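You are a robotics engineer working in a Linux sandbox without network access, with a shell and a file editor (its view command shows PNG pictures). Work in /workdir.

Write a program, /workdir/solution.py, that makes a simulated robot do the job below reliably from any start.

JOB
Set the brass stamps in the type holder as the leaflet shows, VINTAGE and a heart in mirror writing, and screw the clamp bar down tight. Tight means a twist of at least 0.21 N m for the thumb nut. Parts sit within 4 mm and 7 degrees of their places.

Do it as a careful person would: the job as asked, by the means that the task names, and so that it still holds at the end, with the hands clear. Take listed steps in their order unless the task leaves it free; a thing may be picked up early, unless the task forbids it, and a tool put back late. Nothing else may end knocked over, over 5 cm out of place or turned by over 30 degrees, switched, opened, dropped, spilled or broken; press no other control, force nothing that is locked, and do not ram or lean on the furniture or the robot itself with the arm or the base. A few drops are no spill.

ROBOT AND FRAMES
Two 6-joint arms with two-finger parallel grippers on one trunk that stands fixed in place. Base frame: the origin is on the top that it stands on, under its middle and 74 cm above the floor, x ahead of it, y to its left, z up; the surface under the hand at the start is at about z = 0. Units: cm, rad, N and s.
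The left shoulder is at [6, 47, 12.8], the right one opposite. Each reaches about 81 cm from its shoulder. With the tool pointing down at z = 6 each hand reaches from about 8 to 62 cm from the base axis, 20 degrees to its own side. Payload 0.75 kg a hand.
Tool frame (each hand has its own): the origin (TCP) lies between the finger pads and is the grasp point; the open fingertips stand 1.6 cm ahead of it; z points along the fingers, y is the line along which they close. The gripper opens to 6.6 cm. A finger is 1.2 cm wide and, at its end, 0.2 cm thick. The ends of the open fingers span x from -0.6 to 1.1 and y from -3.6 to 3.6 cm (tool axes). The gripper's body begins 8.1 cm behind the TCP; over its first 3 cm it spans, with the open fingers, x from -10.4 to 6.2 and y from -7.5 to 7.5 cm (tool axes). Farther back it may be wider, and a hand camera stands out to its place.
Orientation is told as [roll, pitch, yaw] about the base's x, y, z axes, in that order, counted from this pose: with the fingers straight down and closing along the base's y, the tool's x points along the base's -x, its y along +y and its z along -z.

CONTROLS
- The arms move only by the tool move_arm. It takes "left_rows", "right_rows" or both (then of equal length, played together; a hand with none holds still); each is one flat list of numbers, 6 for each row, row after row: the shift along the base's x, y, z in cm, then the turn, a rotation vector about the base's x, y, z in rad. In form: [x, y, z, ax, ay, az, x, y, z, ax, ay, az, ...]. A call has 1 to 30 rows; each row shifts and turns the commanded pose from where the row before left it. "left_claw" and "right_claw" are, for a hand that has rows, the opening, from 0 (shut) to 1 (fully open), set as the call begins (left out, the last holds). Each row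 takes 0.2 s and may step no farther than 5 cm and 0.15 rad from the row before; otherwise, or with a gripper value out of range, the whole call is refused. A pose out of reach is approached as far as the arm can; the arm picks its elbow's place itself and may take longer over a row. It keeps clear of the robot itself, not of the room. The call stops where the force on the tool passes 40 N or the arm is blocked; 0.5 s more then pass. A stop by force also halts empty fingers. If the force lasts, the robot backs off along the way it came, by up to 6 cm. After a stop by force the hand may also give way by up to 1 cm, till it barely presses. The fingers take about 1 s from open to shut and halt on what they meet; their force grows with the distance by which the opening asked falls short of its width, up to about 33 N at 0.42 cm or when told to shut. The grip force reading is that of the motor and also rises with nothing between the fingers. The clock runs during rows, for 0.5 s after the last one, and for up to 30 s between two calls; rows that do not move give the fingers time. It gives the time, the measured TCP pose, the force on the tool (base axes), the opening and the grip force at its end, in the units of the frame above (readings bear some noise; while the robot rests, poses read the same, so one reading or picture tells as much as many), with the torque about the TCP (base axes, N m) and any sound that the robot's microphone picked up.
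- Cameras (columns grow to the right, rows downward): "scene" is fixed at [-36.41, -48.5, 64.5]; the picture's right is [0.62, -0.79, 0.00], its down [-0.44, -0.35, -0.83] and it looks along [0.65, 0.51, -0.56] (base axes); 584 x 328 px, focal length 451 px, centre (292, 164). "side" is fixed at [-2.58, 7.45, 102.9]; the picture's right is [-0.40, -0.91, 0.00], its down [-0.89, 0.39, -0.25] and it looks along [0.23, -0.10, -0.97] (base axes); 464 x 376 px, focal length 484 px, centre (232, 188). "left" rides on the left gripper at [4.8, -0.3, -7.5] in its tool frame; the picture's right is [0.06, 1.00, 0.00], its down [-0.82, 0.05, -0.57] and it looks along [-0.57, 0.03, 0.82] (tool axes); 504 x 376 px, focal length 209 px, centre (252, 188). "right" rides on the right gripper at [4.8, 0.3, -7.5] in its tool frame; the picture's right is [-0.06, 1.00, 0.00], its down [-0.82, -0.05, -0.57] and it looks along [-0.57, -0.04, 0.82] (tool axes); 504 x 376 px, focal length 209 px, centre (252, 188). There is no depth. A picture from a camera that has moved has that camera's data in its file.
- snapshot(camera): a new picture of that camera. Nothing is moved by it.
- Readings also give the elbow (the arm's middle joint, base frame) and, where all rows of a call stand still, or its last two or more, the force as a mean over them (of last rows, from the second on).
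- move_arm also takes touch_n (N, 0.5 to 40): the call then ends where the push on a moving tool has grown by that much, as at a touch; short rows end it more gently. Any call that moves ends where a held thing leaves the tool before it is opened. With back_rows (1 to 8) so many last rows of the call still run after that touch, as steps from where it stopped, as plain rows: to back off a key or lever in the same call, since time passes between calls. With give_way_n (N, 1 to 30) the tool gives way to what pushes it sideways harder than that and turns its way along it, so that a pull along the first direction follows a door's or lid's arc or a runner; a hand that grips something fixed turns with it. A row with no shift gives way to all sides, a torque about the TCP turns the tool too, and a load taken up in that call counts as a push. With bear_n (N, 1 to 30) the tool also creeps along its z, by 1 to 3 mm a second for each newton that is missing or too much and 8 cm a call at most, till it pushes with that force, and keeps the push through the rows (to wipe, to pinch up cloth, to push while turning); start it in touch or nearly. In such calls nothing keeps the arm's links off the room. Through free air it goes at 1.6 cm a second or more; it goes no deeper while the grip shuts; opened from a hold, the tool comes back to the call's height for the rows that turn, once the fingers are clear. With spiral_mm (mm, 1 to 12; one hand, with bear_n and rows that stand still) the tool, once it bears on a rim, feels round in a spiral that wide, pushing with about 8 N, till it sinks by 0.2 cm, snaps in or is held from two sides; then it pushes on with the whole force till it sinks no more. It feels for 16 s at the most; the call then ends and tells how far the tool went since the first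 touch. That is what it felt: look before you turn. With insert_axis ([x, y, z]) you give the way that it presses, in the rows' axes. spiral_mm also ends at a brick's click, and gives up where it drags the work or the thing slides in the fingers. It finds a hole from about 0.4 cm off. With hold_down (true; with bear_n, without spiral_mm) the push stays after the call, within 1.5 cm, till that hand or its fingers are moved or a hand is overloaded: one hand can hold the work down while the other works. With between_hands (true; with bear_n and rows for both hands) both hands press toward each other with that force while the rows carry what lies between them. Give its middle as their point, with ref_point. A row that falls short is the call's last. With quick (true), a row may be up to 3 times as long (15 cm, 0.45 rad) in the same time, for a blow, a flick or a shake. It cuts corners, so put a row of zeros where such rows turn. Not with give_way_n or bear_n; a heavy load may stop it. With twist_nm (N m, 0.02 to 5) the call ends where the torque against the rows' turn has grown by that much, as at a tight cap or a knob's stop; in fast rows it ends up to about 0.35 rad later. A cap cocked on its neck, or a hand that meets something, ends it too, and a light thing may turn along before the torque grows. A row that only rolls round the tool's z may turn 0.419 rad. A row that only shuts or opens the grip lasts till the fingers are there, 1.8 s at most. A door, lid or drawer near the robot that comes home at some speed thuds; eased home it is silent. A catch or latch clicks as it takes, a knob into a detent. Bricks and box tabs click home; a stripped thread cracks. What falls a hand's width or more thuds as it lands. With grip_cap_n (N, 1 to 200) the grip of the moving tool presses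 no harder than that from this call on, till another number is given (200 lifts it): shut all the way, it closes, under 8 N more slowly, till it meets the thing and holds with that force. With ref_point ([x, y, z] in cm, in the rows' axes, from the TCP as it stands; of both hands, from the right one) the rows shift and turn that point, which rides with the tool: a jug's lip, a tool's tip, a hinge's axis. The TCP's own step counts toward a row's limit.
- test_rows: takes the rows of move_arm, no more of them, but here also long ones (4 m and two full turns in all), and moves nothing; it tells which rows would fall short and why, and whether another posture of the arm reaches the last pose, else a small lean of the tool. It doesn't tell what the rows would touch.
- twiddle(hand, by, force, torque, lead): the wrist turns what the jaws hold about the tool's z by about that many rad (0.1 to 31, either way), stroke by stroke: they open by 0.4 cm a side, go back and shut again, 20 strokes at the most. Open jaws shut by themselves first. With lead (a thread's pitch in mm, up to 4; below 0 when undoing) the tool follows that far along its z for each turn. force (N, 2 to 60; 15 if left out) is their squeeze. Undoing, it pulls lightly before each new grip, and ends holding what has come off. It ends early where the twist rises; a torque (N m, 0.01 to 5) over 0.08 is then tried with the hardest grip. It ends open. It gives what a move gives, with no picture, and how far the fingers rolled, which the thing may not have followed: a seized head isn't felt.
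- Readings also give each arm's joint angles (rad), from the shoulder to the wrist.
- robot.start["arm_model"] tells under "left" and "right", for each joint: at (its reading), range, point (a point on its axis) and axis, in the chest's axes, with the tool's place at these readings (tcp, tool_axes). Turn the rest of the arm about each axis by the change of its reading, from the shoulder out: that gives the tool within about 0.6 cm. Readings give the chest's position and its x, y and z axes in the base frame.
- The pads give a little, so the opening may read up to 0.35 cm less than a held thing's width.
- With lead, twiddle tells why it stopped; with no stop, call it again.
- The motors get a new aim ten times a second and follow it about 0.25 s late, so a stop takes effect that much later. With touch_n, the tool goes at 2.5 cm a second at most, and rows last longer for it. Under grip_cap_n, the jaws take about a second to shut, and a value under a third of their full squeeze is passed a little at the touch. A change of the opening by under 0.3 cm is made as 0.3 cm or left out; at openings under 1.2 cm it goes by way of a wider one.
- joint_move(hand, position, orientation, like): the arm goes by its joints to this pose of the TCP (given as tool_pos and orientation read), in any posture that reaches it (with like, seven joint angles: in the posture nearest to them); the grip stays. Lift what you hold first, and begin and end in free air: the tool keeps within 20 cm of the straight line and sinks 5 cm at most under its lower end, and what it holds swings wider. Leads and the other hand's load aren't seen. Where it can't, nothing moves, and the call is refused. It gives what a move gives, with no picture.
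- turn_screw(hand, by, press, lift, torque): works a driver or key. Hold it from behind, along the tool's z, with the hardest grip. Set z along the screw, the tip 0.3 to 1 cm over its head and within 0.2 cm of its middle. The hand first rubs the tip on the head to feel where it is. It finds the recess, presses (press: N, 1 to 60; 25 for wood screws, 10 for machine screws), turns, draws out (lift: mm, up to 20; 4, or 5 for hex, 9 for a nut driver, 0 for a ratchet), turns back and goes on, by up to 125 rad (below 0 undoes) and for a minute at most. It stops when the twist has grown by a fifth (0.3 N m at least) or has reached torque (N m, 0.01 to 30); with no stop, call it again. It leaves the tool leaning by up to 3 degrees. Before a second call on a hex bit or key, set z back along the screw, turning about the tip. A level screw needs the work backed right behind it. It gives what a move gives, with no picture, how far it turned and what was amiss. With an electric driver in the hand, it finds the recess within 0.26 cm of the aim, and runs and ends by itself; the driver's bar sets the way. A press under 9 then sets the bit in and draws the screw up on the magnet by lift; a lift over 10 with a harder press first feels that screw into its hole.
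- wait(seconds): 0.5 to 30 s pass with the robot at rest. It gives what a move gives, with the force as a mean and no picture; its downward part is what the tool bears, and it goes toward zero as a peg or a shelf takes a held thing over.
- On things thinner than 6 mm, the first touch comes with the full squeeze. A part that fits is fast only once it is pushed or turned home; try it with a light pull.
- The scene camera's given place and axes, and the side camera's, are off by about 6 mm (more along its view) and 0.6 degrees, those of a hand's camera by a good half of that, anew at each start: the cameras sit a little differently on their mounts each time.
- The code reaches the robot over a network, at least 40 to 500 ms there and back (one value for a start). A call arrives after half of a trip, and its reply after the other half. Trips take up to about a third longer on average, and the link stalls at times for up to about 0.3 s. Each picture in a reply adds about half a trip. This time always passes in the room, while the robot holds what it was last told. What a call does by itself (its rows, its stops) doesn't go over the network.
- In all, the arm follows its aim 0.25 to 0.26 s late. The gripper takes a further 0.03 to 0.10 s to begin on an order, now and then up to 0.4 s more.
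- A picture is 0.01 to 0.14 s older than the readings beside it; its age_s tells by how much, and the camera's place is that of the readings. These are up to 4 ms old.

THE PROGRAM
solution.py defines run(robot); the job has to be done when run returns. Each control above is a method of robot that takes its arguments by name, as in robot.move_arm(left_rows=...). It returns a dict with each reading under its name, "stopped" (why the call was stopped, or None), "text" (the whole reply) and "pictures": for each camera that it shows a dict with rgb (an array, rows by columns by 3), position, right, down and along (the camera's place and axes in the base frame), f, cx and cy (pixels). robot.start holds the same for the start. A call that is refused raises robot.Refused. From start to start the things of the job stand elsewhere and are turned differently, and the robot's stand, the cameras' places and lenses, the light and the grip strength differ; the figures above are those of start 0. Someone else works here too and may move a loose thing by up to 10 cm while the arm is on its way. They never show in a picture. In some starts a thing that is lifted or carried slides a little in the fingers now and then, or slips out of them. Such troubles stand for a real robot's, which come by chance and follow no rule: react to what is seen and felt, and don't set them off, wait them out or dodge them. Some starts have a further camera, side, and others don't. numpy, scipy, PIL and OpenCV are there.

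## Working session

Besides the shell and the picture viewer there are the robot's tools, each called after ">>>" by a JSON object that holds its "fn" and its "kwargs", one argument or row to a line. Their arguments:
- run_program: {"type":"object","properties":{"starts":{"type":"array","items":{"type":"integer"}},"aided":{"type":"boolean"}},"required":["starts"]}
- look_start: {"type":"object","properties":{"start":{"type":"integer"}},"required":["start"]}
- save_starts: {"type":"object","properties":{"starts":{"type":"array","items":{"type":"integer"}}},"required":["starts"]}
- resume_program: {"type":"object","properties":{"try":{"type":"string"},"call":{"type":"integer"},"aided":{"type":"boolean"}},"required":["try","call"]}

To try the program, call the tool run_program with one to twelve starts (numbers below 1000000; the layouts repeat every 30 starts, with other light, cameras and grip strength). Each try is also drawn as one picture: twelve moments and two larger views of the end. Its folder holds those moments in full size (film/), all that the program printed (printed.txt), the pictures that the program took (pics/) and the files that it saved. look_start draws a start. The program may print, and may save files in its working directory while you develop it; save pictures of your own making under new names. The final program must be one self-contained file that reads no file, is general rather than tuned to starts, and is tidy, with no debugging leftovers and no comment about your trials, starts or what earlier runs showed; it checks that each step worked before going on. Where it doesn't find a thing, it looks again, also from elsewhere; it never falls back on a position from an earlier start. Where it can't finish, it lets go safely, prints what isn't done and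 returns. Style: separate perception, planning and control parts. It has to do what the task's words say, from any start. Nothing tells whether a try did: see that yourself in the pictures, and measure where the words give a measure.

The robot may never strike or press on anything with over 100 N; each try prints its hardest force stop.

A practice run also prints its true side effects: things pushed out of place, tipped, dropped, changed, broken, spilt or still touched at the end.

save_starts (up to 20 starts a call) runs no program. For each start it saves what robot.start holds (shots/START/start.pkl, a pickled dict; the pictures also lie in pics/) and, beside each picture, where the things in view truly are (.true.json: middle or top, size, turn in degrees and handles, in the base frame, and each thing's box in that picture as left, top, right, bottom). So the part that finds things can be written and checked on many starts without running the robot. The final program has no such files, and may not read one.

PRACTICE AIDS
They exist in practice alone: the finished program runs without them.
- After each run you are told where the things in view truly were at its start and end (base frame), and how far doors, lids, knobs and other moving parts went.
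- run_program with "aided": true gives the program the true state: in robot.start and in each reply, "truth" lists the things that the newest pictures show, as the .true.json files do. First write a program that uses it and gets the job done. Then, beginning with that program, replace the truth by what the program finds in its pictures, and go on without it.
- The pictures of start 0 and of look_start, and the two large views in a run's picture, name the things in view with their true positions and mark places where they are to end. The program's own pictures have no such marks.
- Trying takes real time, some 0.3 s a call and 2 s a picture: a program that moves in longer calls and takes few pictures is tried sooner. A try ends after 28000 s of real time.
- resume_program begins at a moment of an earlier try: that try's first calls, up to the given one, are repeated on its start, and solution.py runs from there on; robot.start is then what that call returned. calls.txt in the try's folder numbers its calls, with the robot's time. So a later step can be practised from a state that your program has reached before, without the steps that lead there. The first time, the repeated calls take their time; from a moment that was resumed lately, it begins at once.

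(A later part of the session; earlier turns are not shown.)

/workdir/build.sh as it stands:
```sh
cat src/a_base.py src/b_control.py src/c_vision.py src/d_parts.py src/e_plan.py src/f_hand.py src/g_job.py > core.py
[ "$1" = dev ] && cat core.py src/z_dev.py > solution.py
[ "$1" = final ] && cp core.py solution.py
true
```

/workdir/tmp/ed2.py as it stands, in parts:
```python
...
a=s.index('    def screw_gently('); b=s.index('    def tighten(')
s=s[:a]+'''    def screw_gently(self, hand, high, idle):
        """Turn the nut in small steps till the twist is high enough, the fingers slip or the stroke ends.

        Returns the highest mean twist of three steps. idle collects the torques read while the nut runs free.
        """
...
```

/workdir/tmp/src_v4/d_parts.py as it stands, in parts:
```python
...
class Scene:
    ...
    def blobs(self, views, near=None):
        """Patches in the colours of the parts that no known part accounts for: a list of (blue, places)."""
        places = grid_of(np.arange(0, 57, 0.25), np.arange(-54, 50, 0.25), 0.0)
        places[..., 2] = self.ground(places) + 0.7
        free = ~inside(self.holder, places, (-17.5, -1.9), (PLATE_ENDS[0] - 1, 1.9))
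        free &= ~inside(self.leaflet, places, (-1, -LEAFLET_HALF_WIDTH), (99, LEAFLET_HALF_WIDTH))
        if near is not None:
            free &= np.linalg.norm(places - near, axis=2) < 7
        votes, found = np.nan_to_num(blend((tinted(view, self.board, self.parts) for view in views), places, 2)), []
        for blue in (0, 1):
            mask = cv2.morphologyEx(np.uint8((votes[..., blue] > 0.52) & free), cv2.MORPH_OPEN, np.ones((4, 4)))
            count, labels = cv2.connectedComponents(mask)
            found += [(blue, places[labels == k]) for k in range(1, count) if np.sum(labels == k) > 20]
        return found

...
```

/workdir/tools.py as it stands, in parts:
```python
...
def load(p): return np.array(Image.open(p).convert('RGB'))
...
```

>>> {"fn": "run_program", "kwargs": {
  "starts": [510,511,512,513,514,515,516,517,518,519,520,521]
}}

```text
start 510: the program ran to its end; ended at 763 s after 465 calls; force stops 0; side effects: none; picture: runs/046_start510/film.png
truly, at the start (base frame, cm): type holder middle [21.0, 5.5, 2.6], turned -90.0 degrees; letter v stamp middle [29.6, 20.5, 2.3], turned -176.0 degrees; letter i stamp middle [15.6, -21.8, 2.3], turned -9.0 degrees; letter n stamp middle [28.6, -28.8, 2.3], turned 141.0 degrees; letter t stamp middle [34.6, -13.2, 2.3], turned 75.0 degrees; letter a stamp middle [14.6, -3.0, 2.3], turned -165.0 degrees; letter g stamp middle [36.0, -0.4, 2.3], turned -28.0 degrees; letter e stamp middle [16.0, -25.6, 2.3], turned 12.0 degrees; heart stamp middle [28.0, 11.0, 2.3], turned 102.0 degrees; blue clamp bar middle [35.1, 34.0, 1.1], turned 177.0 degrees; thumb nut middle [39.0, 26.9, 1.2], turned -171.0 degrees; letter l stamp middle [32.5, -9.5, 2.3], turned -94.0 degrees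; letter h stamp middle [32.5, 14.0, 2.3], turned -90.0 degrees; leaflet middle [48.5, 2.0, 13.3], turned -90.0 degrees; type board middle [24.0, 2.0, 0.6], turned -90.0 degrees
truly, at the end (base frame, cm): type holder middle [21.0, 5.5, 2.6], turned -90.0 degrees; letter v stamp middle [21.0, -8.5, 3.7], turned -90.0 degrees; letter i stamp middle [21.0, -6.9, 3.7], turned -90.0 degrees; letter n stamp middle [21.0, -5.4, 3.7], turned 90.0 degrees; letter t stamp middle [21.0, -3.6, 3.7], turned -90.0 degrees; letter a stamp middle [21.0, -1.7, 3.7], turned -90.0 degrees; letter g stamp middle [20.9, 0.5, 3.7], turned -90.0 degrees; letter e stamp middle [20.9, 2.5, 3.7], turned -90.0 degrees; heart stamp middle [21.0, 4.5, 3.7], turned -90.0 degrees; blue clamp bar middle [20.9, 9.5, 3.0], turned -90.0 degrees; thumb nut middle [21.0, 10.9, 4.1], turned 21.0 degrees; letter h stamp middle [32.5, 14.0, 2.3], turned -90.0 degrees; letter l stamp middle [32.5, -9.5, 2.3], turned -94.0 degrees
Done: the line is set and the clamp is tight.

start 511: the program ran to its end; ended at 1128 s after 581 calls; force stops 0; side effects: none; picture: runs/046_start511/film.png
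truly, at the start (base frame, cm): type holder middle [20.1, 0.5, 2.6], turned -89.0 degrees; letter v stamp middle [33.2, 4.6, 2.3], turned 176.0 degrees; letter i stamp middle [17.6, -26.1, 2.3], turned 155.0 degrees; letter n stamp middle [11.3, -12.9, 2.3], turned -68.0 degrees; letter t stamp middle [36.1, -24.5, 2.3], turned 1.0 degrees; letter a stamp middle [16.0, -32.7, 2.3], turned -62.0 degrees; letter g stamp middle [31.7, -24.8, 2.3], turned -72.0 degrees; letter e stamp middle [13.4, -18.7, 2.3], turned 152.0 degrees; heart stamp middle [33.7, -10.8, 2.3], turned -89.0 degrees; blue clamp bar middle [37.3, 24.6, 1.4], turned 68.0 degrees; thumb nut middle [29.4, 29.0, 1.3], turned -40.0 degrees; letter h stamp middle [31.4, 9.2, 2.3], turned -89.0 degrees; type board middle [23.1, -3.0, 0.6], turned -89.0 degrees; leaflet middle [48.5, -3.0, 13.3], turned -90.0 degrees; letter l stamp middle [31.8, -14.3, 2.3], turned -93.0 degrees
truly, at the end (base frame, cm): type holder middle [20.0, 0.6, 2.6], turned -89.0 degrees; letter v stamp middle [20.2, -13.4, 3.7], turned -89.0 degrees; letter i stamp middle [20.2, -11.8, 3.7], turned 91.0 degrees; letter n stamp middle [20.2, -10.3, 3.7], turned -89.0 degrees; letter t stamp middle [20.1, -8.5, 3.7], turned -89.0 degrees; letter a stamp middle [20.2, -6.6, 3.7], turned -89.0 degrees; letter g stamp middle [20.1, -4.3, 3.7], turned -89.0 degrees; letter e stamp middle [20.0, -2.4, 3.7], turned -89.0 degrees; heart stamp middle [20.0, -0.4, 3.7], turned -89.0 degrees; blue clamp bar middle [19.9, 4.7, 3.0], turned -89.0 degrees; thumb nut middle [19.9, 6.1, 4.1], turned 43.0 degrees; letter l stamp middle [31.8, -14.3, 2.3], turned -93.0 degrees; leaflet middle [34.9, 84.0, 13.3], turned -90.0 degrees; letter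 h stamp middle [31.4, 9.2, 2.3], turned -89.0 degrees
Setback: the right arm was stopped: stopped in row 1 (right hand): the held thing left the tool; the commanded pose is now the measured one
Setback: the right arm was stopped: stopped in row 4 (right hand): the held thing left the tool; the commanded pose is now the measured one
Setback: the right arm was stopped: stopped in row 4 (right hand): the held thing left the tool; the commanded pose is now the measured one
Setback: the right arm was stopped: stopped in row 4 (right hand): the held thing left the tool; the commanded pose is now the measured one
Done: the line is set and the clamp is tight.

start 512: the program ran to its end; ended at 891 s after 488 calls; force stops 0; side effects: none; picture: runs/046_start512/film.png
truly, at the start (base frame, cm): type holder middle [26.0, 0.5, 2.6], turned -90.0 degrees; letter v stamp middle [32.5, 7.8, 2.3], turned 144.0 degrees; letter i stamp middle [25.8, -34.7, 1.2], turned -95.0 degrees; letter n stamp middle [35.9, -31.2, 2.3], turned 159.0 degrees; letter t stamp middle [36.3, -1.6, 2.3], turned 96.0 degrees; letter a stamp middle [15.3, -26.4, 2.3], turned 56.0 degrees; letter g stamp middle [32.9, -14.5, 2.3], turned 5.0 degrees; letter e stamp middle [32.2, -22.0, 2.3], turned 153.0 degrees; heart stamp middle [37.8, 13.2, 2.3], turned 153.0 degrees; blue clamp bar middle [18.1, -4.1, 1.6], turned -112.0 degrees; thumb nut middle [40.5, 29.1, 1.2], turned -37.0 degrees; letter h stamp middle [37.5, 9.0, 2.3], turned -90.0 degrees; letter l stamp middle [37.5, -14.5, 2.3], turned -94.0 degrees; type board middle [29.0, -3.0, 0.6], turned -90.0 degrees; leaflet middle [54.2, -2.2, 13.3], turned -91.0 degrees
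truly, at the end (base frame, cm): type holder middle [26.0, 0.5, 2.6], turned -90.0 degrees; letter v stamp middle [26.0, -13.5, 3.7], turned -90.0 degrees; letter i stamp middle [25.9, -11.9, 3.7], turned 90.0 degrees; letter n stamp middle [26.0, -10.4, 3.7], turned 90.0 degrees; letter t stamp middle [26.0, -8.6, 3.7], turned -90.0 degrees; letter a stamp middle [26.0, -6.7, 3.7], turned -90.0 degrees; letter g stamp middle [26.0, -4.5, 3.7], turned -90.0 degrees; letter e stamp middle [26.0, -2.6, 3.7], turned -90.0 degrees; heart stamp middle [26.0, -0.5, 3.7], turned -90.0 degrees; blue clamp bar middle [26.0, 4.4, 3.0], turned -89.0 degrees; thumb nut middle [26.0, 5.9, 4.1], turned 52.0 degrees; letter l stamp middle [37.5, -14.5, 2.3], turned -94.0 degrees; leaflet middle [39.9, 84.0, 13.3], turned -90.0 degrees; letter h stamp middle [37.5, 9.0, 2.3], turned -90.0 degrees
Done: the line is set and the clamp is tight.

start 513: the program ran to its end; ended at 1112 s after 626 calls; force stops 0; side effects: none; picture: runs/046_start513/film.png
truly, at the start (base frame, cm): type holder middle [26.2, 6.2, 2.6], turned -96.0 degrees; letter v stamp middle [43.1, 11.5, 2.3], turned 122.0 degrees; letter i stamp middle [20.0, -13.7, 2.3], turned -3.0 degrees; letter n stamp middle [39.7, -33.9, 2.3], turned 178.0 degrees; letter t stamp middle [37.6, 12.9, 2.3], turned -12.0 degrees; letter a stamp middle [36.0, 2.1, 2.3], turned 167.0 degrees; letter g stamp middle [41.0, -28.1, 2.3], turned 109.0 degrees; letter e stamp middle [22.8, -23.5, 2.3], turned -113.0 degrees; heart stamp middle [43.5, -2.9, 2.3], turned 107.0 degrees; blue clamp bar middle [43.8, 21.7, 1.6], turned 98.0 degrees; thumb nut middle [35.4, -11.5, 1.7], turned -43.0 degrees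; letter h stamp middle [41.4, 4.4, 2.3], turned -90.0 degrees; letter l stamp middle [41.5, -19.1, 2.3], turned -94.0 degrees; type board middle [33.0, -7.7, 0.6], turned -90.0 degrees; leaflet middle [58.9, -3.7, 13.3], turned -92.0 degrees
truly, at the end (base frame, cm): type holder middle [26.3, 6.1, 2.6], turned -97.0 degrees; letter v stamp middle [24.7, -7.8, 3.7], turned -97.0 degrees; letter i stamp middle [24.8, -6.2, 3.7], turned -97.0 degrees; letter n stamp middle [25.1, -4.7, 3.7], turned 83.0 degrees; letter t stamp middle [25.3, -2.9, 3.7], turned -97.0 degrees; letter a stamp middle [25.5, -1.0, 3.7], turned -97.0 degrees; letter g stamp middle [25.7, 1.2, 3.7], turned -97.0 degrees; letter e stamp middle [25.9, 3.2, 3.7], turned -97.0 degrees; heart stamp middle [26.2, 5.2, 3.7], turned -97.0 degrees; blue clamp bar middle [26.7, 10.2, 3.0], turned -96.0 degrees; thumb nut middle [27.0, 11.6, 4.1], turned -166.0 degrees; letter l stamp middle [41.6, -19.1, 2.3], turned -94.0 degrees; leaflet middle [44.9, 79.0, 13.3], turned -90.0 degrees; type board middle [33.0, -7.7, 0.6], turned -90.0 degrees
Setback: I is not where it was
Done: the line is set and the clamp is tight.

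start 514: the program ran to its end; ended at 1301 s after 725 calls; force stops 0; side effects: none; picture: runs/046_start514/film.png
truly, at the start (base frame, cm): type holder middle [17.8, 2.7, 2.6], turned -102.0 degrees; letter v stamp middle [38.3, 21.8, 2.3], turned 88.0 degrees; letter i stamp middle [45.5, -24.2, 1.1], turned 81.0 degrees; letter n stamp middle [29.8, -1.6, 2.3], turned 25.0 degrees; letter t stamp middle [33.2, 4.6, 2.3], turned 115.0 degrees; letter a stamp middle [15.3, -19.8, 2.3], turned 83.0 degrees; letter g stamp middle [34.6, -17.2, 2.3], turned -148.0 degrees; letter e stamp middle [26.1, -27.5, 2.3], turned 132.0 degrees; heart stamp middle [34.4, -0.3, 2.3], turned -150.0 degrees; blue clamp bar middle [27.5, 32.8, 1.6], turned -5.0 degrees; thumb nut middle [31.7, 21.0, 1.7], turned 158.0 degrees; letter h stamp middle [37.5, 14.0, 2.3], turned -90.0 degrees; letter l stamp middle [37.5, -9.5, 2.3], turned -94.0 degrees; type board middle [29.0, 2.0, 0.6], turned -90.0 degrees; leaflet middle [53.7, 1.9, 13.3], turned -90.0 degrees
truly, at the end (base frame, cm): type holder middle [17.8, 2.7, 2.6], turned -101.0 degrees; letter v stamp middle [15.0, -11.0, 3.7], turned -101.0 degrees; letter i stamp middle [15.3, -9.4, 3.7], turned 79.0 degrees; letter n stamp middle [15.6, -8.0, 3.7], turned 79.0 degrees; letter t stamp middle [16.0, -6.2, 3.7], turned -101.0 degrees; letter a stamp middle [16.4, -4.3, 3.7], turned -101.0 degrees; letter g stamp middle [16.8, -2.1, 3.7], turned -101.0 degrees; letter e stamp middle [17.2, -0.3, 3.7], turned -101.0 degrees; heart stamp middle [17.6, 1.7, 3.7], turned -101.0 degrees; blue clamp bar middle [18.6, 6.7, 3.0], turned -102.0 degrees; thumb nut middle [18.9, 8.1, 4.1],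 turned 18.0 degrees; letter h stamp middle [37.5, 14.0, 2.3], turned -90.0 degrees; letter l stamp middle [37.5, -9.5, 2.3], turned -94.0 degrees
Done: the line is set and the clamp is tight.

start 515: the program ran to its end; ended at 1135 s after 668 calls; force stops 0; side effects: none; picture: runs/046_start515/film.png
truly, at the start (base frame, cm): type holder middle [14.9, -10.0, 2.6], turned 78.0 degrees; letter v stamp middle [33.0, 15.6, 2.3], turned -171.0 degrees; letter i stamp middle [40.5, -26.9, 2.3], turned 141.0 degrees; letter n stamp middle [46.0, -30.0, 1.1], turned -93.0 degrees; letter t stamp middle [33.4, 6.8, 2.3], turned -60.0 degrees; letter a stamp middle [27.7, -20.0, 2.3], turned 10.0 degrees; letter g stamp middle [33.0, -18.3, 2.3], turned 175.0 degrees; letter e stamp middle [29.1, 0.6, 2.3], turned -55.0 degrees; heart stamp middle [35.8, -4.6, 2.3], turned 140.0 degrees; blue clamp bar middle [30.3, 26.6, 1.6], turned 128.0 degrees; thumb nut middle [22.2, 25.7, 1.7], turned 158.0 degrees; letter h stamp middle [37.5, 9.0, 2.3], turned -90.0 degrees; letter l stamp middle [37.5, -14.5, 2.3], turned -94.0 degrees; type board middle [29.0, -3.0, 0.6], turned -90.0 degrees; leaflet middle [53.5, -3.0, 13.3], turned -90.0 degrees
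truly, at the end (base frame, cm): type holder middle [14.9, -10.0, 2.6], turned 78.0 degrees; letter v stamp middle [17.7, 3.7, 3.7], turned 78.0 degrees; letter i stamp middle [17.5, 2.1, 3.7], turned -102.0 degrees; letter n stamp middle [17.1, 0.6, 3.7], turned -102.0 degrees; letter t stamp middle [16.7, -1.1, 3.7], turned 78.0 degrees; letter a stamp middle [16.3, -3.0, 3.7], turned 78.0 degrees; letter g stamp middle [15.9, -5.2, 3.7], turned 78.0 degrees; letter e stamp middle [15.5, -7.1, 3.7], turned 78.0 degrees; heart stamp middle [15.1, -9.0, 3.7], turned 78.0 degrees; blue clamp bar middle [14.0, -13.9, 3.0], turned 78.0 degrees; thumb nut middle [13.7, -15.4, 4.1], turned 100.0 degrees; letter l stamp middle [37.5, -14.5, 2.3], turned -94.0 degrees; leaflet middle [39.9, 84.0, 13.3], turned -90.0 degrees; letter h stamp middle [37.5, 9.0, 2.3], turned -90.0 degrees
Setback: something lies where N was to be put down
Setback: N is not where it was put
Setback: the left arm was stopped: stopped in row 5 (left hand): the held thing left the tool; the commanded pose is now the measured one
Done: the line is set and the clamp is tight.

start 516: the program ran to its end; ended at 902 s after 488 calls; force stops 0; side effects: none; picture: runs/046_start516/film.png
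truly, at the start (base frame, cm): type holder middle [17.3, -2.9, 2.6], turned -91.0 degrees; letter v stamp middle [28.6, -4.6, 2.3], turned -30.0 degrees; letter i stamp middle [11.2, -27.9, 2.3], turned 59.0 degrees; letter n stamp middle [23.8, -13.4, 2.3], turned -108.0 degrees; letter t stamp middle [35.7, 3.3, 2.3], turned -68.0 degrees; letter a stamp middle [37.4, -28.3, 2.3], turned 121.0 degrees; letter g stamp middle [34.7, -19.2, 2.3], turned -39.0 degrees; letter e stamp middle [15.2, -25.3, 2.3], turned -36.0 degrees; heart stamp middle [28.2, 3.9, 2.3], turned 106.0 degrees; blue clamp bar middle [33.3, 28.4, 1.5], turned -21.0 degrees; thumb nut middle [23.1, 18.7, 1.7], turned -156.0 degrees; leaflet middle [48.5, -3.0, 13.3], turned -90.0 degrees; letter h stamp middle [32.5, 9.0, 2.3], turned -90.0 degrees; letter l stamp middle [32.5, -14.5, 2.3], turned -94.0 degrees; type board middle [24.0, -3.0, 0.6], turned -90.0 degrees
truly, at the end (base frame, cm): type holder middle [17.2, -2.8, 2.6], turned -91.0 degrees; letter v stamp middle [17.0, -16.8, 3.7], turned -91.0 degrees; letter i stamp middle [17.0, -15.2, 3.7], turned -91.0 degrees; letter n stamp middle [17.1, -13.7, 3.7], turned 89.0 degrees; letter t stamp middle [17.1, -11.9, 3.7], turned -91.0 degrees; letter a stamp middle [17.1, -10.0, 3.7], turned -91.0 degrees; letter g stamp middle [17.1, -7.8, 3.7], turned -91.0 degrees; letter e stamp middle [17.2, -5.8, 3.7], turned -91.0 degrees; heart stamp middle [17.2, -3.8, 3.7], turned -91.0 degrees; blue clamp bar middle [17.3, 1.2, 3.0], turned -91.0 degrees; thumb nut middle [17.3, 2.7, 4.1], turned 88.0 degrees; letter l stamp middle [32.5, -14.5, 2.3], turned -94.0 degrees; leaflet middle [34.9, 84.0, 13.3], turned -90.0 degrees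; letter h stamp middle [32.5, 9.0, 2.3], turned -90.0 degrees
Done: the line is set and the clamp is tight.

start 517: the program ran to its end; ended at 967 s after 576 calls; force stops 0; side effects: none; picture: runs/046_start517/film.png
truly, at the start (base frame, cm): type holder middle [16.7, -4.5, 2.6], turned 66.0 degrees; letter v stamp middle [31.4, 2.0, 2.3], turned -90.0 degrees; letter i stamp middle [27.2, -26.6, 2.3], turned 10.0 degrees; letter n stamp middle [23.4, -32.9, 2.3], turned -22.0 degrees; letter t stamp middle [34.4, -9.8, 2.3], turned -78.0 degrees; letter a stamp middle [33.3, -30.2, 2.3], turned -71.0 degrees; letter g stamp middle [31.3, -21.0, 2.3], turned -95.0 degrees; letter e stamp middle [29.1, -32.5, 2.3], turned -23.0 degrees; heart stamp middle [35.7, -18.1, 2.3], turned -91.0 degrees; blue clamp bar middle [26.6, 18.5, 1.6], turned 9.0 degrees; thumb nut middle [19.5, 24.9, 1.7], turned 101.0 degrees; letter h stamp middle [31.9, 8.0, 2.3], turned -90.0 degrees; leaflet middle [49.4, -4.9, 13.3], turned -90.0 degrees; type board middle [23.4, -4.0, 0.6], turned -90.0 degrees; letter l stamp middle [31.8, -15.5, 2.3], turned -95.0 degrees
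truly, at the end (base frame, cm): type holder middle [16.7, -4.5, 2.6], turned 66.0 degrees; letter v stamp middle [22.4, 8.3, 3.7], turned 66.0 degrees; letter i stamp middle [21.8, 6.8, 3.7], turned 66.0 degrees; letter n stamp middle [21.2, 5.4, 3.7], turned 66.0 degrees; letter t stamp middle [20.4, 3.8, 3.7], turned 66.0 degrees; letter a stamp middle [19.6, 2.1, 3.7], turned 66.0 degrees; letter g stamp middle [18.8, 0.0, 3.7], turned 66.0 degrees; letter e stamp middle [18.0, -1.8, 3.7], turned 66.0 degrees; heart stamp middle [17.1, -3.6, 3.7], turned 66.0 degrees; blue clamp bar middle [15.0, -8.2, 3.0], turned 66.0 degrees; thumb nut middle [14.5, -9.5, 4.1], turned 14.0 degrees; letter l stamp middle [31.8, -15.6, 2.3], turned -95.0 degrees; leaflet middle [34.9, 84.0, 13.3], turned -90.0 degrees; letter h stamp middle [31.9, 7.9, 2.3], turned -90.0 degrees
Setback: the right arm was stopped: stopped in row 14 (right hand): the held thing left the tool; the commanded pose is now the measured one
Done: the line is set and the clamp is tight.

start 518: the program ran to its end; ended at 1311 s after 779 calls; force stops 0; side effects: none; picture: runs/046_start518/film.png
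truly, at the start (base frame, cm): type holder middle [29.9, -8.0, 2.6], turned 93.0 degrees; letter v stamp middle [41.7, -4.0, 2.3], turned 169.0 degrees; letter i stamp middle [21.6, -20.4, 2.3], turned -140.0 degrees; letter n stamp middle [35.5, -41.3, 0.9], turned 136.0 degrees; letter t stamp middle [42.8, -9.3, 2.3], turned 8.0 degrees; letter a stamp middle [25.5, -38.4, 2.3], turned 47.0 degrees; letter g stamp middle [37.6, -3.6, 2.3], turned -73.0 degrees; letter e stamp middle [36.5, -16.3, 2.3], turned -150.0 degrees; heart stamp middle [38.9, -25.4, 2.3], turned 37.0 degrees; blue clamp bar middle [42.0, 14.5, 1.6], turned -86.0 degrees; thumb nut middle [37.7, 23.8, 1.3], turned -177.0 degrees; letter h stamp middle [42.5, 4.0, 2.3], turned -90.0 degrees; letter l stamp middle [42.5, -19.5, 2.3], turned -94.0 degrees; type board middle [34.0, -8.0, 0.6], turned -90.0 degrees; leaflet middle [58.6, -8.4, 13.3], turned -90.0 degrees
truly, at the end (base frame, cm): type holder middle [30.0, -7.9, 2.6], turned 93.0 degrees; letter v stamp middle [29.3, 6.0, 3.7], turned 93.0 degrees; letter i stamp middle [29.4, 4.5, 3.7], turned 93.0 degrees; letter n stamp middle [29.4, 2.9, 3.7], turned -87.0 degrees; letter t stamp middle [29.6, 1.2, 3.7], turned 93.0 degrees; letter a stamp middle [29.6, -0.8, 3.7], turned 93.0 degrees; letter g stamp middle [29.8, -3.0, 3.7], turned 93.0 degrees; letter e stamp middle [29.8, -4.9, 3.7], turned 93.0 degrees; heart stamp middle [30.0, -6.9, 3.7], turned 93.0 degrees; blue clamp bar middle [30.2, -11.9, 3.0], turned 93.0 degrees; thumb nut middle [30.3, -13.4, 4.1], turned -69.0 degrees; letter l stamp middle [42.5, -19.5, 2.3], turned -94.0 degrees; leaflet middle [44.9, 79.0, 13.3], turned -90.0 degrees; type board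 middle [34.0, -8.0, 0.6], turned -90.0 degrees
Setback: the left arm was stopped: stopped in row 4 (left hand): the held thing left the tool; the commanded pose is now the measured one
Setback: the right arm was stopped: stopped in row 9 (right hand): the held thing left the tool; the commanded pose is now the measured one
Done: the line is set and the clamp is tight.

start 519: the program ran to its end; ended at 1047 s after 544 calls; force stops 0; side effects: none; picture: runs/046_start519/film.png
truly, at the start (base frame, cm): type holder middle [18.3, 11.5, 2.6], turned 94.0 degrees; letter v stamp middle [32.8, -4.2, 2.3], turned 112.0 degrees; letter i stamp middle [26.4, -24.5, 2.3], turned -159.0 degrees; letter n stamp middle [26.4, -15.7, 2.3], turned 180.0 degrees; letter t stamp middle [38.9, 1.0, 2.3], turned 88.0 degrees; letter a stamp middle [39.2, -22.2, 2.3], turned 171.0 degrees; letter g stamp middle [39.5, 6.5, 2.3], turned 162.0 degrees; letter e stamp middle [18.5, -21.8, 2.3], turned -158.0 degrees; heart stamp middle [34.8, 8.8, 2.3], turned -122.0 degrees; blue clamp bar middle [36.0, 33.4, 1.5], turned 104.0 degrees; thumb nut middle [34.3, 24.0, 1.7], turned -178.0 degrees; letter l stamp middle [37.5, -9.5, 2.3], turned -94.0 degrees; type board middle [29.0, 2.0, 0.6], turned -90.0 degrees; leaflet middle [54.1, -0.3, 13.3], turned -90.0 degrees; letter h stamp middle [37.5, 14.0, 2.3], turned -90.0 degrees
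truly, at the end (base frame, cm): type holder middle [18.3, 11.5, 2.6], turned 94.0 degrees; letter v stamp middle [17.4, 25.5, 3.7], turned 94.0 degrees; letter i stamp middle [17.5, 23.9, 3.7], turned 94.0 degrees; letter n stamp middle [17.7, 22.4, 3.7], turned -86.0 degrees; letter t stamp middle [17.8, 20.6, 3.7], turned 94.0 degrees; letter a stamp middle [17.9, 18.7, 3.7], turned 94.0 degrees; letter g stamp middle [18.1, 16.5, 3.7], turned 94.0 degrees; letter e stamp middle [18.1, 14.5, 3.7], turned 94.0 degrees; heart stamp middle [18.3, 12.5, 3.7], turned 94.0 degrees; blue clamp bar middle [18.6, 7.6, 3.0], turned 93.0 degrees; thumb nut middle [18.7, 6.1, 4.1], turned 42.0 degrees; letter h stamp middle [37.5, 14.0, 2.3], turned -90.0 degrees; letter l stamp middle [37.5, -9.5, 2.3], turned -94.0 degrees
Done: the line is set and the clamp is tight.

start 520: the program ran to its end; ended at 1103 s after 501 calls; force stops 0; side effects: none; picture: runs/046_start520/film.png
truly, at the start (base frame, cm): type holder middle [21.0, 0.5, 2.6], turned -90.0 degrees; letter v stamp middle [28.7, 11.9, 2.3], turned -103.0 degrees; letter i stamp middle [11.2, -23.6, 2.3], turned -9.0 degrees; letter n stamp middle [16.1, -19.8, 2.3], turned 89.0 degrees; letter t stamp middle [30.2, -1.8, 2.3], turned 77.0 degrees; letter a stamp middle [13.3, -9.9, 2.3], turned 143.0 degrees; letter g stamp middle [32.0, -20.0, 2.3], turned -94.0 degrees; letter e stamp middle [13.2, 2.4, 2.3], turned 124.0 degrees; heart stamp middle [27.8, -8.9, 2.3], turned -73.0 degrees; blue clamp bar middle [13.2, 10.8, 1.6], turned 63.0 degrees; thumb nut middle [27.6, 26.6, 1.7], turned -31.0 degrees; letter h stamp middle [32.5, 9.0, 2.3], turned -90.0 degrees;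 leaflet middle [48.5, -3.0, 13.3], turned -90.0 degrees; type board middle [24.0, -3.0, 0.6], turned -90.0 degrees; letter l stamp middle [32.5, -14.5, 2.3], turned -94.0 degrees
truly, at the end (base frame, cm): type holder middle [21.0, 0.5, 2.6], turned -90.0 degrees; letter v stamp middle [20.9, -13.5, 3.7], turned -90.0 degrees; letter i stamp middle [21.0, -11.9, 3.7], turned -90.0 degrees; letter n stamp middle [20.9, -10.3, 3.7], turned -90.0 degrees; letter t stamp middle [20.9, -8.6, 3.7], turned -90.0 degrees; letter a stamp middle [21.0, -6.6, 3.7], turned -90.0 degrees; letter g stamp middle [20.9, -4.4, 3.7], turned -90.0 degrees; letter e stamp middle [21.0, -2.5, 3.7], turned -90.0 degrees; heart stamp middle [20.9, -0.4, 3.7], turned -90.0 degrees; blue clamp bar middle [21.0, 4.5, 3.0], turned -90.0 degrees; thumb nut middle [21.0, 6.0, 4.1], turned -168.0 degrees; letter l stamp middle [32.5, -14.5, 2.3], turned -94.0 degrees; leaflet middle [34.9, 84.0, 13.3], turned -90.0 degrees; letter h stamp middle [32.5, 9.0, 2.3], turned -90.0 degrees
Setback: the right arm was stopped: stopped in row 4 (right hand): the held thing left the tool; the commanded pose is now the measured one
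Done: the line is set and the clamp is tight.

start 521: the program ran to its end; ended at 987 s after 571 calls; force stops 0; side effects: none; picture: runs/046_start521/film.png
truly, at the start (base frame, cm): type holder middle [26.0, 10.5, 2.6], turned -90.0 degrees; letter v stamp middle [33.3, -3.1, 2.3], turned -158.0 degrees; letter i stamp middle [25.3, -21.2, 2.3], turned -168.0 degrees; letter n stamp middle [15.7, -4.7, 2.3], turned -97.0 degrees; letter t stamp middle [40.5, -0.5, 2.3], turned 4.0 degrees; letter a stamp middle [45.0, -20.7, 1.1], turned 69.0 degrees; letter g stamp middle [40.0, -12.1, 2.3], turned 135.0 degrees; letter e stamp middle [20.1, -19.0, 2.3], turned -114.0 degrees; heart stamp middle [33.7, 6.6, 2.3], turned -41.0 degrees; blue clamp bar middle [26.9, 33.4, 1.6], turned 161.0 degrees; thumb nut middle [38.8, 39.1, 1.2], turned 29.0 degrees; letter l stamp middle [37.5, -4.5, 2.3], turned -94.0 degrees; letter h stamp middle [37.5, 19.0, 2.3], turned -90.0 degrees; type board middle [29.0, 7.0, 0.6], turned -90.0 degrees; leaflet middle [53.5, 7.0, 13.3], turned -90.0 degrees
truly, at the end (base frame, cm): type holder middle [26.0, 10.5, 2.6], turned -90.0 degrees; letter v stamp middle [25.9, -3.5, 3.7], turned -90.0 degrees; letter i stamp middle [25.9, -1.9, 3.7], turned 90.0 degrees; letter n stamp middle [26.0, -0.4, 3.7], turned 90.0 degrees; letter t stamp middle [26.0, 1.4, 3.7], turned -90.0 degrees; letter a stamp middle [26.0, 3.3, 3.7], turned -90.0 degrees; letter g stamp middle [26.0, 5.6, 3.7], turned -90.0 degrees; letter e stamp middle [26.0, 7.5, 3.7], turned -90.0 degrees; heart stamp middle [26.1, 9.5, 3.7], turned -90.0 degrees; blue clamp bar middle [26.0, 14.5, 3.0], turned -90.0 degrees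; thumb nut middle [26.0, 16.0, 4.1], turned -46.0 degrees; letter h stamp middle [37.5, 19.0, 2.3], turned -90.0 degrees; type board middle [29.0, 7.0, 0.6], turned -90.0 degrees
Done: the line is set and the clamp is tight.
```

```bash
cd /workdir && cmp solution.py tmp/final_v4.py && echo "solution.py is final_v4"
```

```text
solution.py is final_v4
```

View /workdir/runs/046_start521/film.png

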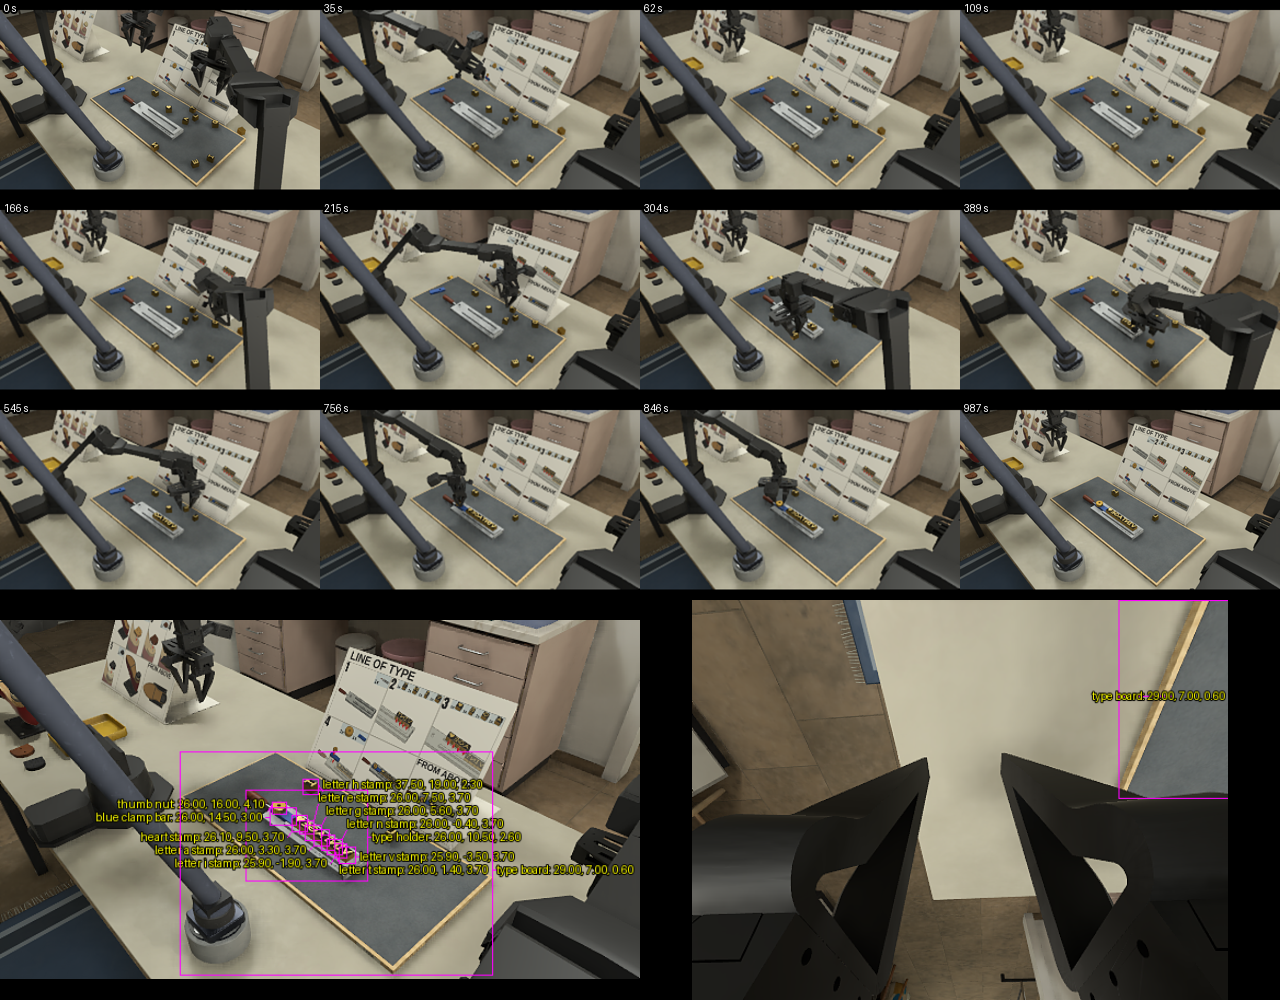

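```bash
cd /workdir && cat > tmp/h30.py <<'E'
import glob,cv2,json,numpy as np
d='runs/046_start521'
xs,ys=np.arange(-10,70,.2),np.arange(-70,-20,.2)
G=np.stack([*np.meshgrid(xs,ys,indexing='ij'),np.zeros((len(xs),len(ys)))],-1); T=[]
for f in sorted(glob.glob(d+'/pics/*right.png'))[1:]:
    J=json.load(open(f[:-4]+'.json')); p=np.array(J['position']); a=np.array(J['along']); hit=p-a*p[2]/a[2]
    if hit[1]<-30: print(f[-13:],p.round(),hit.round())
    if hit[1]<-25 and p[2]>18 and len(T)<6:
        l=(G-p)@np.array([J['right'],J['down'],J['along']]).T; uv=(l[...,:2]/np.maximum(l[...,2:],.01)*J['f']+[J['cx'],J['cy']]).astype(np.float32)
        t=cv2.remap(cv2.imread(f),uv,None,cv2.INTER_LINEAR)
        for y,c in ((-54,(0,0,255)),(-50,(0,255,0))): t[:,int((y+70)/.2)]=c
        T.append(t[::-1,::-1])
cv2.imwrite('tmp/edge.png',np.hstack(T))
E
./py tmp/h30.py
```

```text
016_right.png [ 30. -46.  19.] [ 35. -47.   0.]
018_right.png [ 30. -46.  19.] [ 35. -47.   0.]
020_right.png [ 30. -46.  19.] [ 35. -47.   0.]
055_right.png [ 11. -32.  25.] [ 29. -33.   0.]
057_right.png [ 21. -34.  26.] [ 39. -35.   0.]
060_right.png [ 21. -32.  23.] [ 55. -33.   0.]
062_right.png [ 21. -32.  21.] [ 89. -34.   0.]
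080_right.png [ 24. -19.  22.] [ 24. -35.   0.]
```

View /workdir/tmp/edge.png

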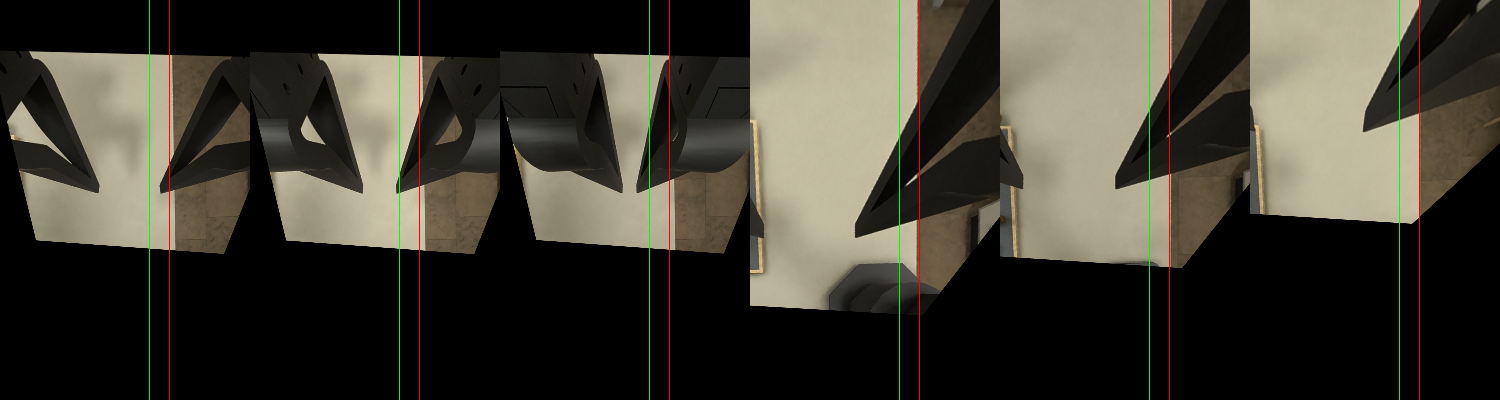

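```bash
cd /workdir && sed -i 's/np.arange(-54, 50, 0.25)/np.arange(-52, 50, 0.25)/' src/d_parts.py && sh build.sh final && cp solution.py tmp/final_v5.py && diff tmp/final_v4.py solution.py; ./py -c "import solution; print('imports')"
```

```text
1119c1119
<         places = grid_of(np.arange(0, 57, 0.25), np.arange(-54, 50, 0.25), 0.0)
---
>         places = grid_of(np.arange(0, 57, 0.25), np.arange(-52, 50, 0.25), 0.0)
imports
```

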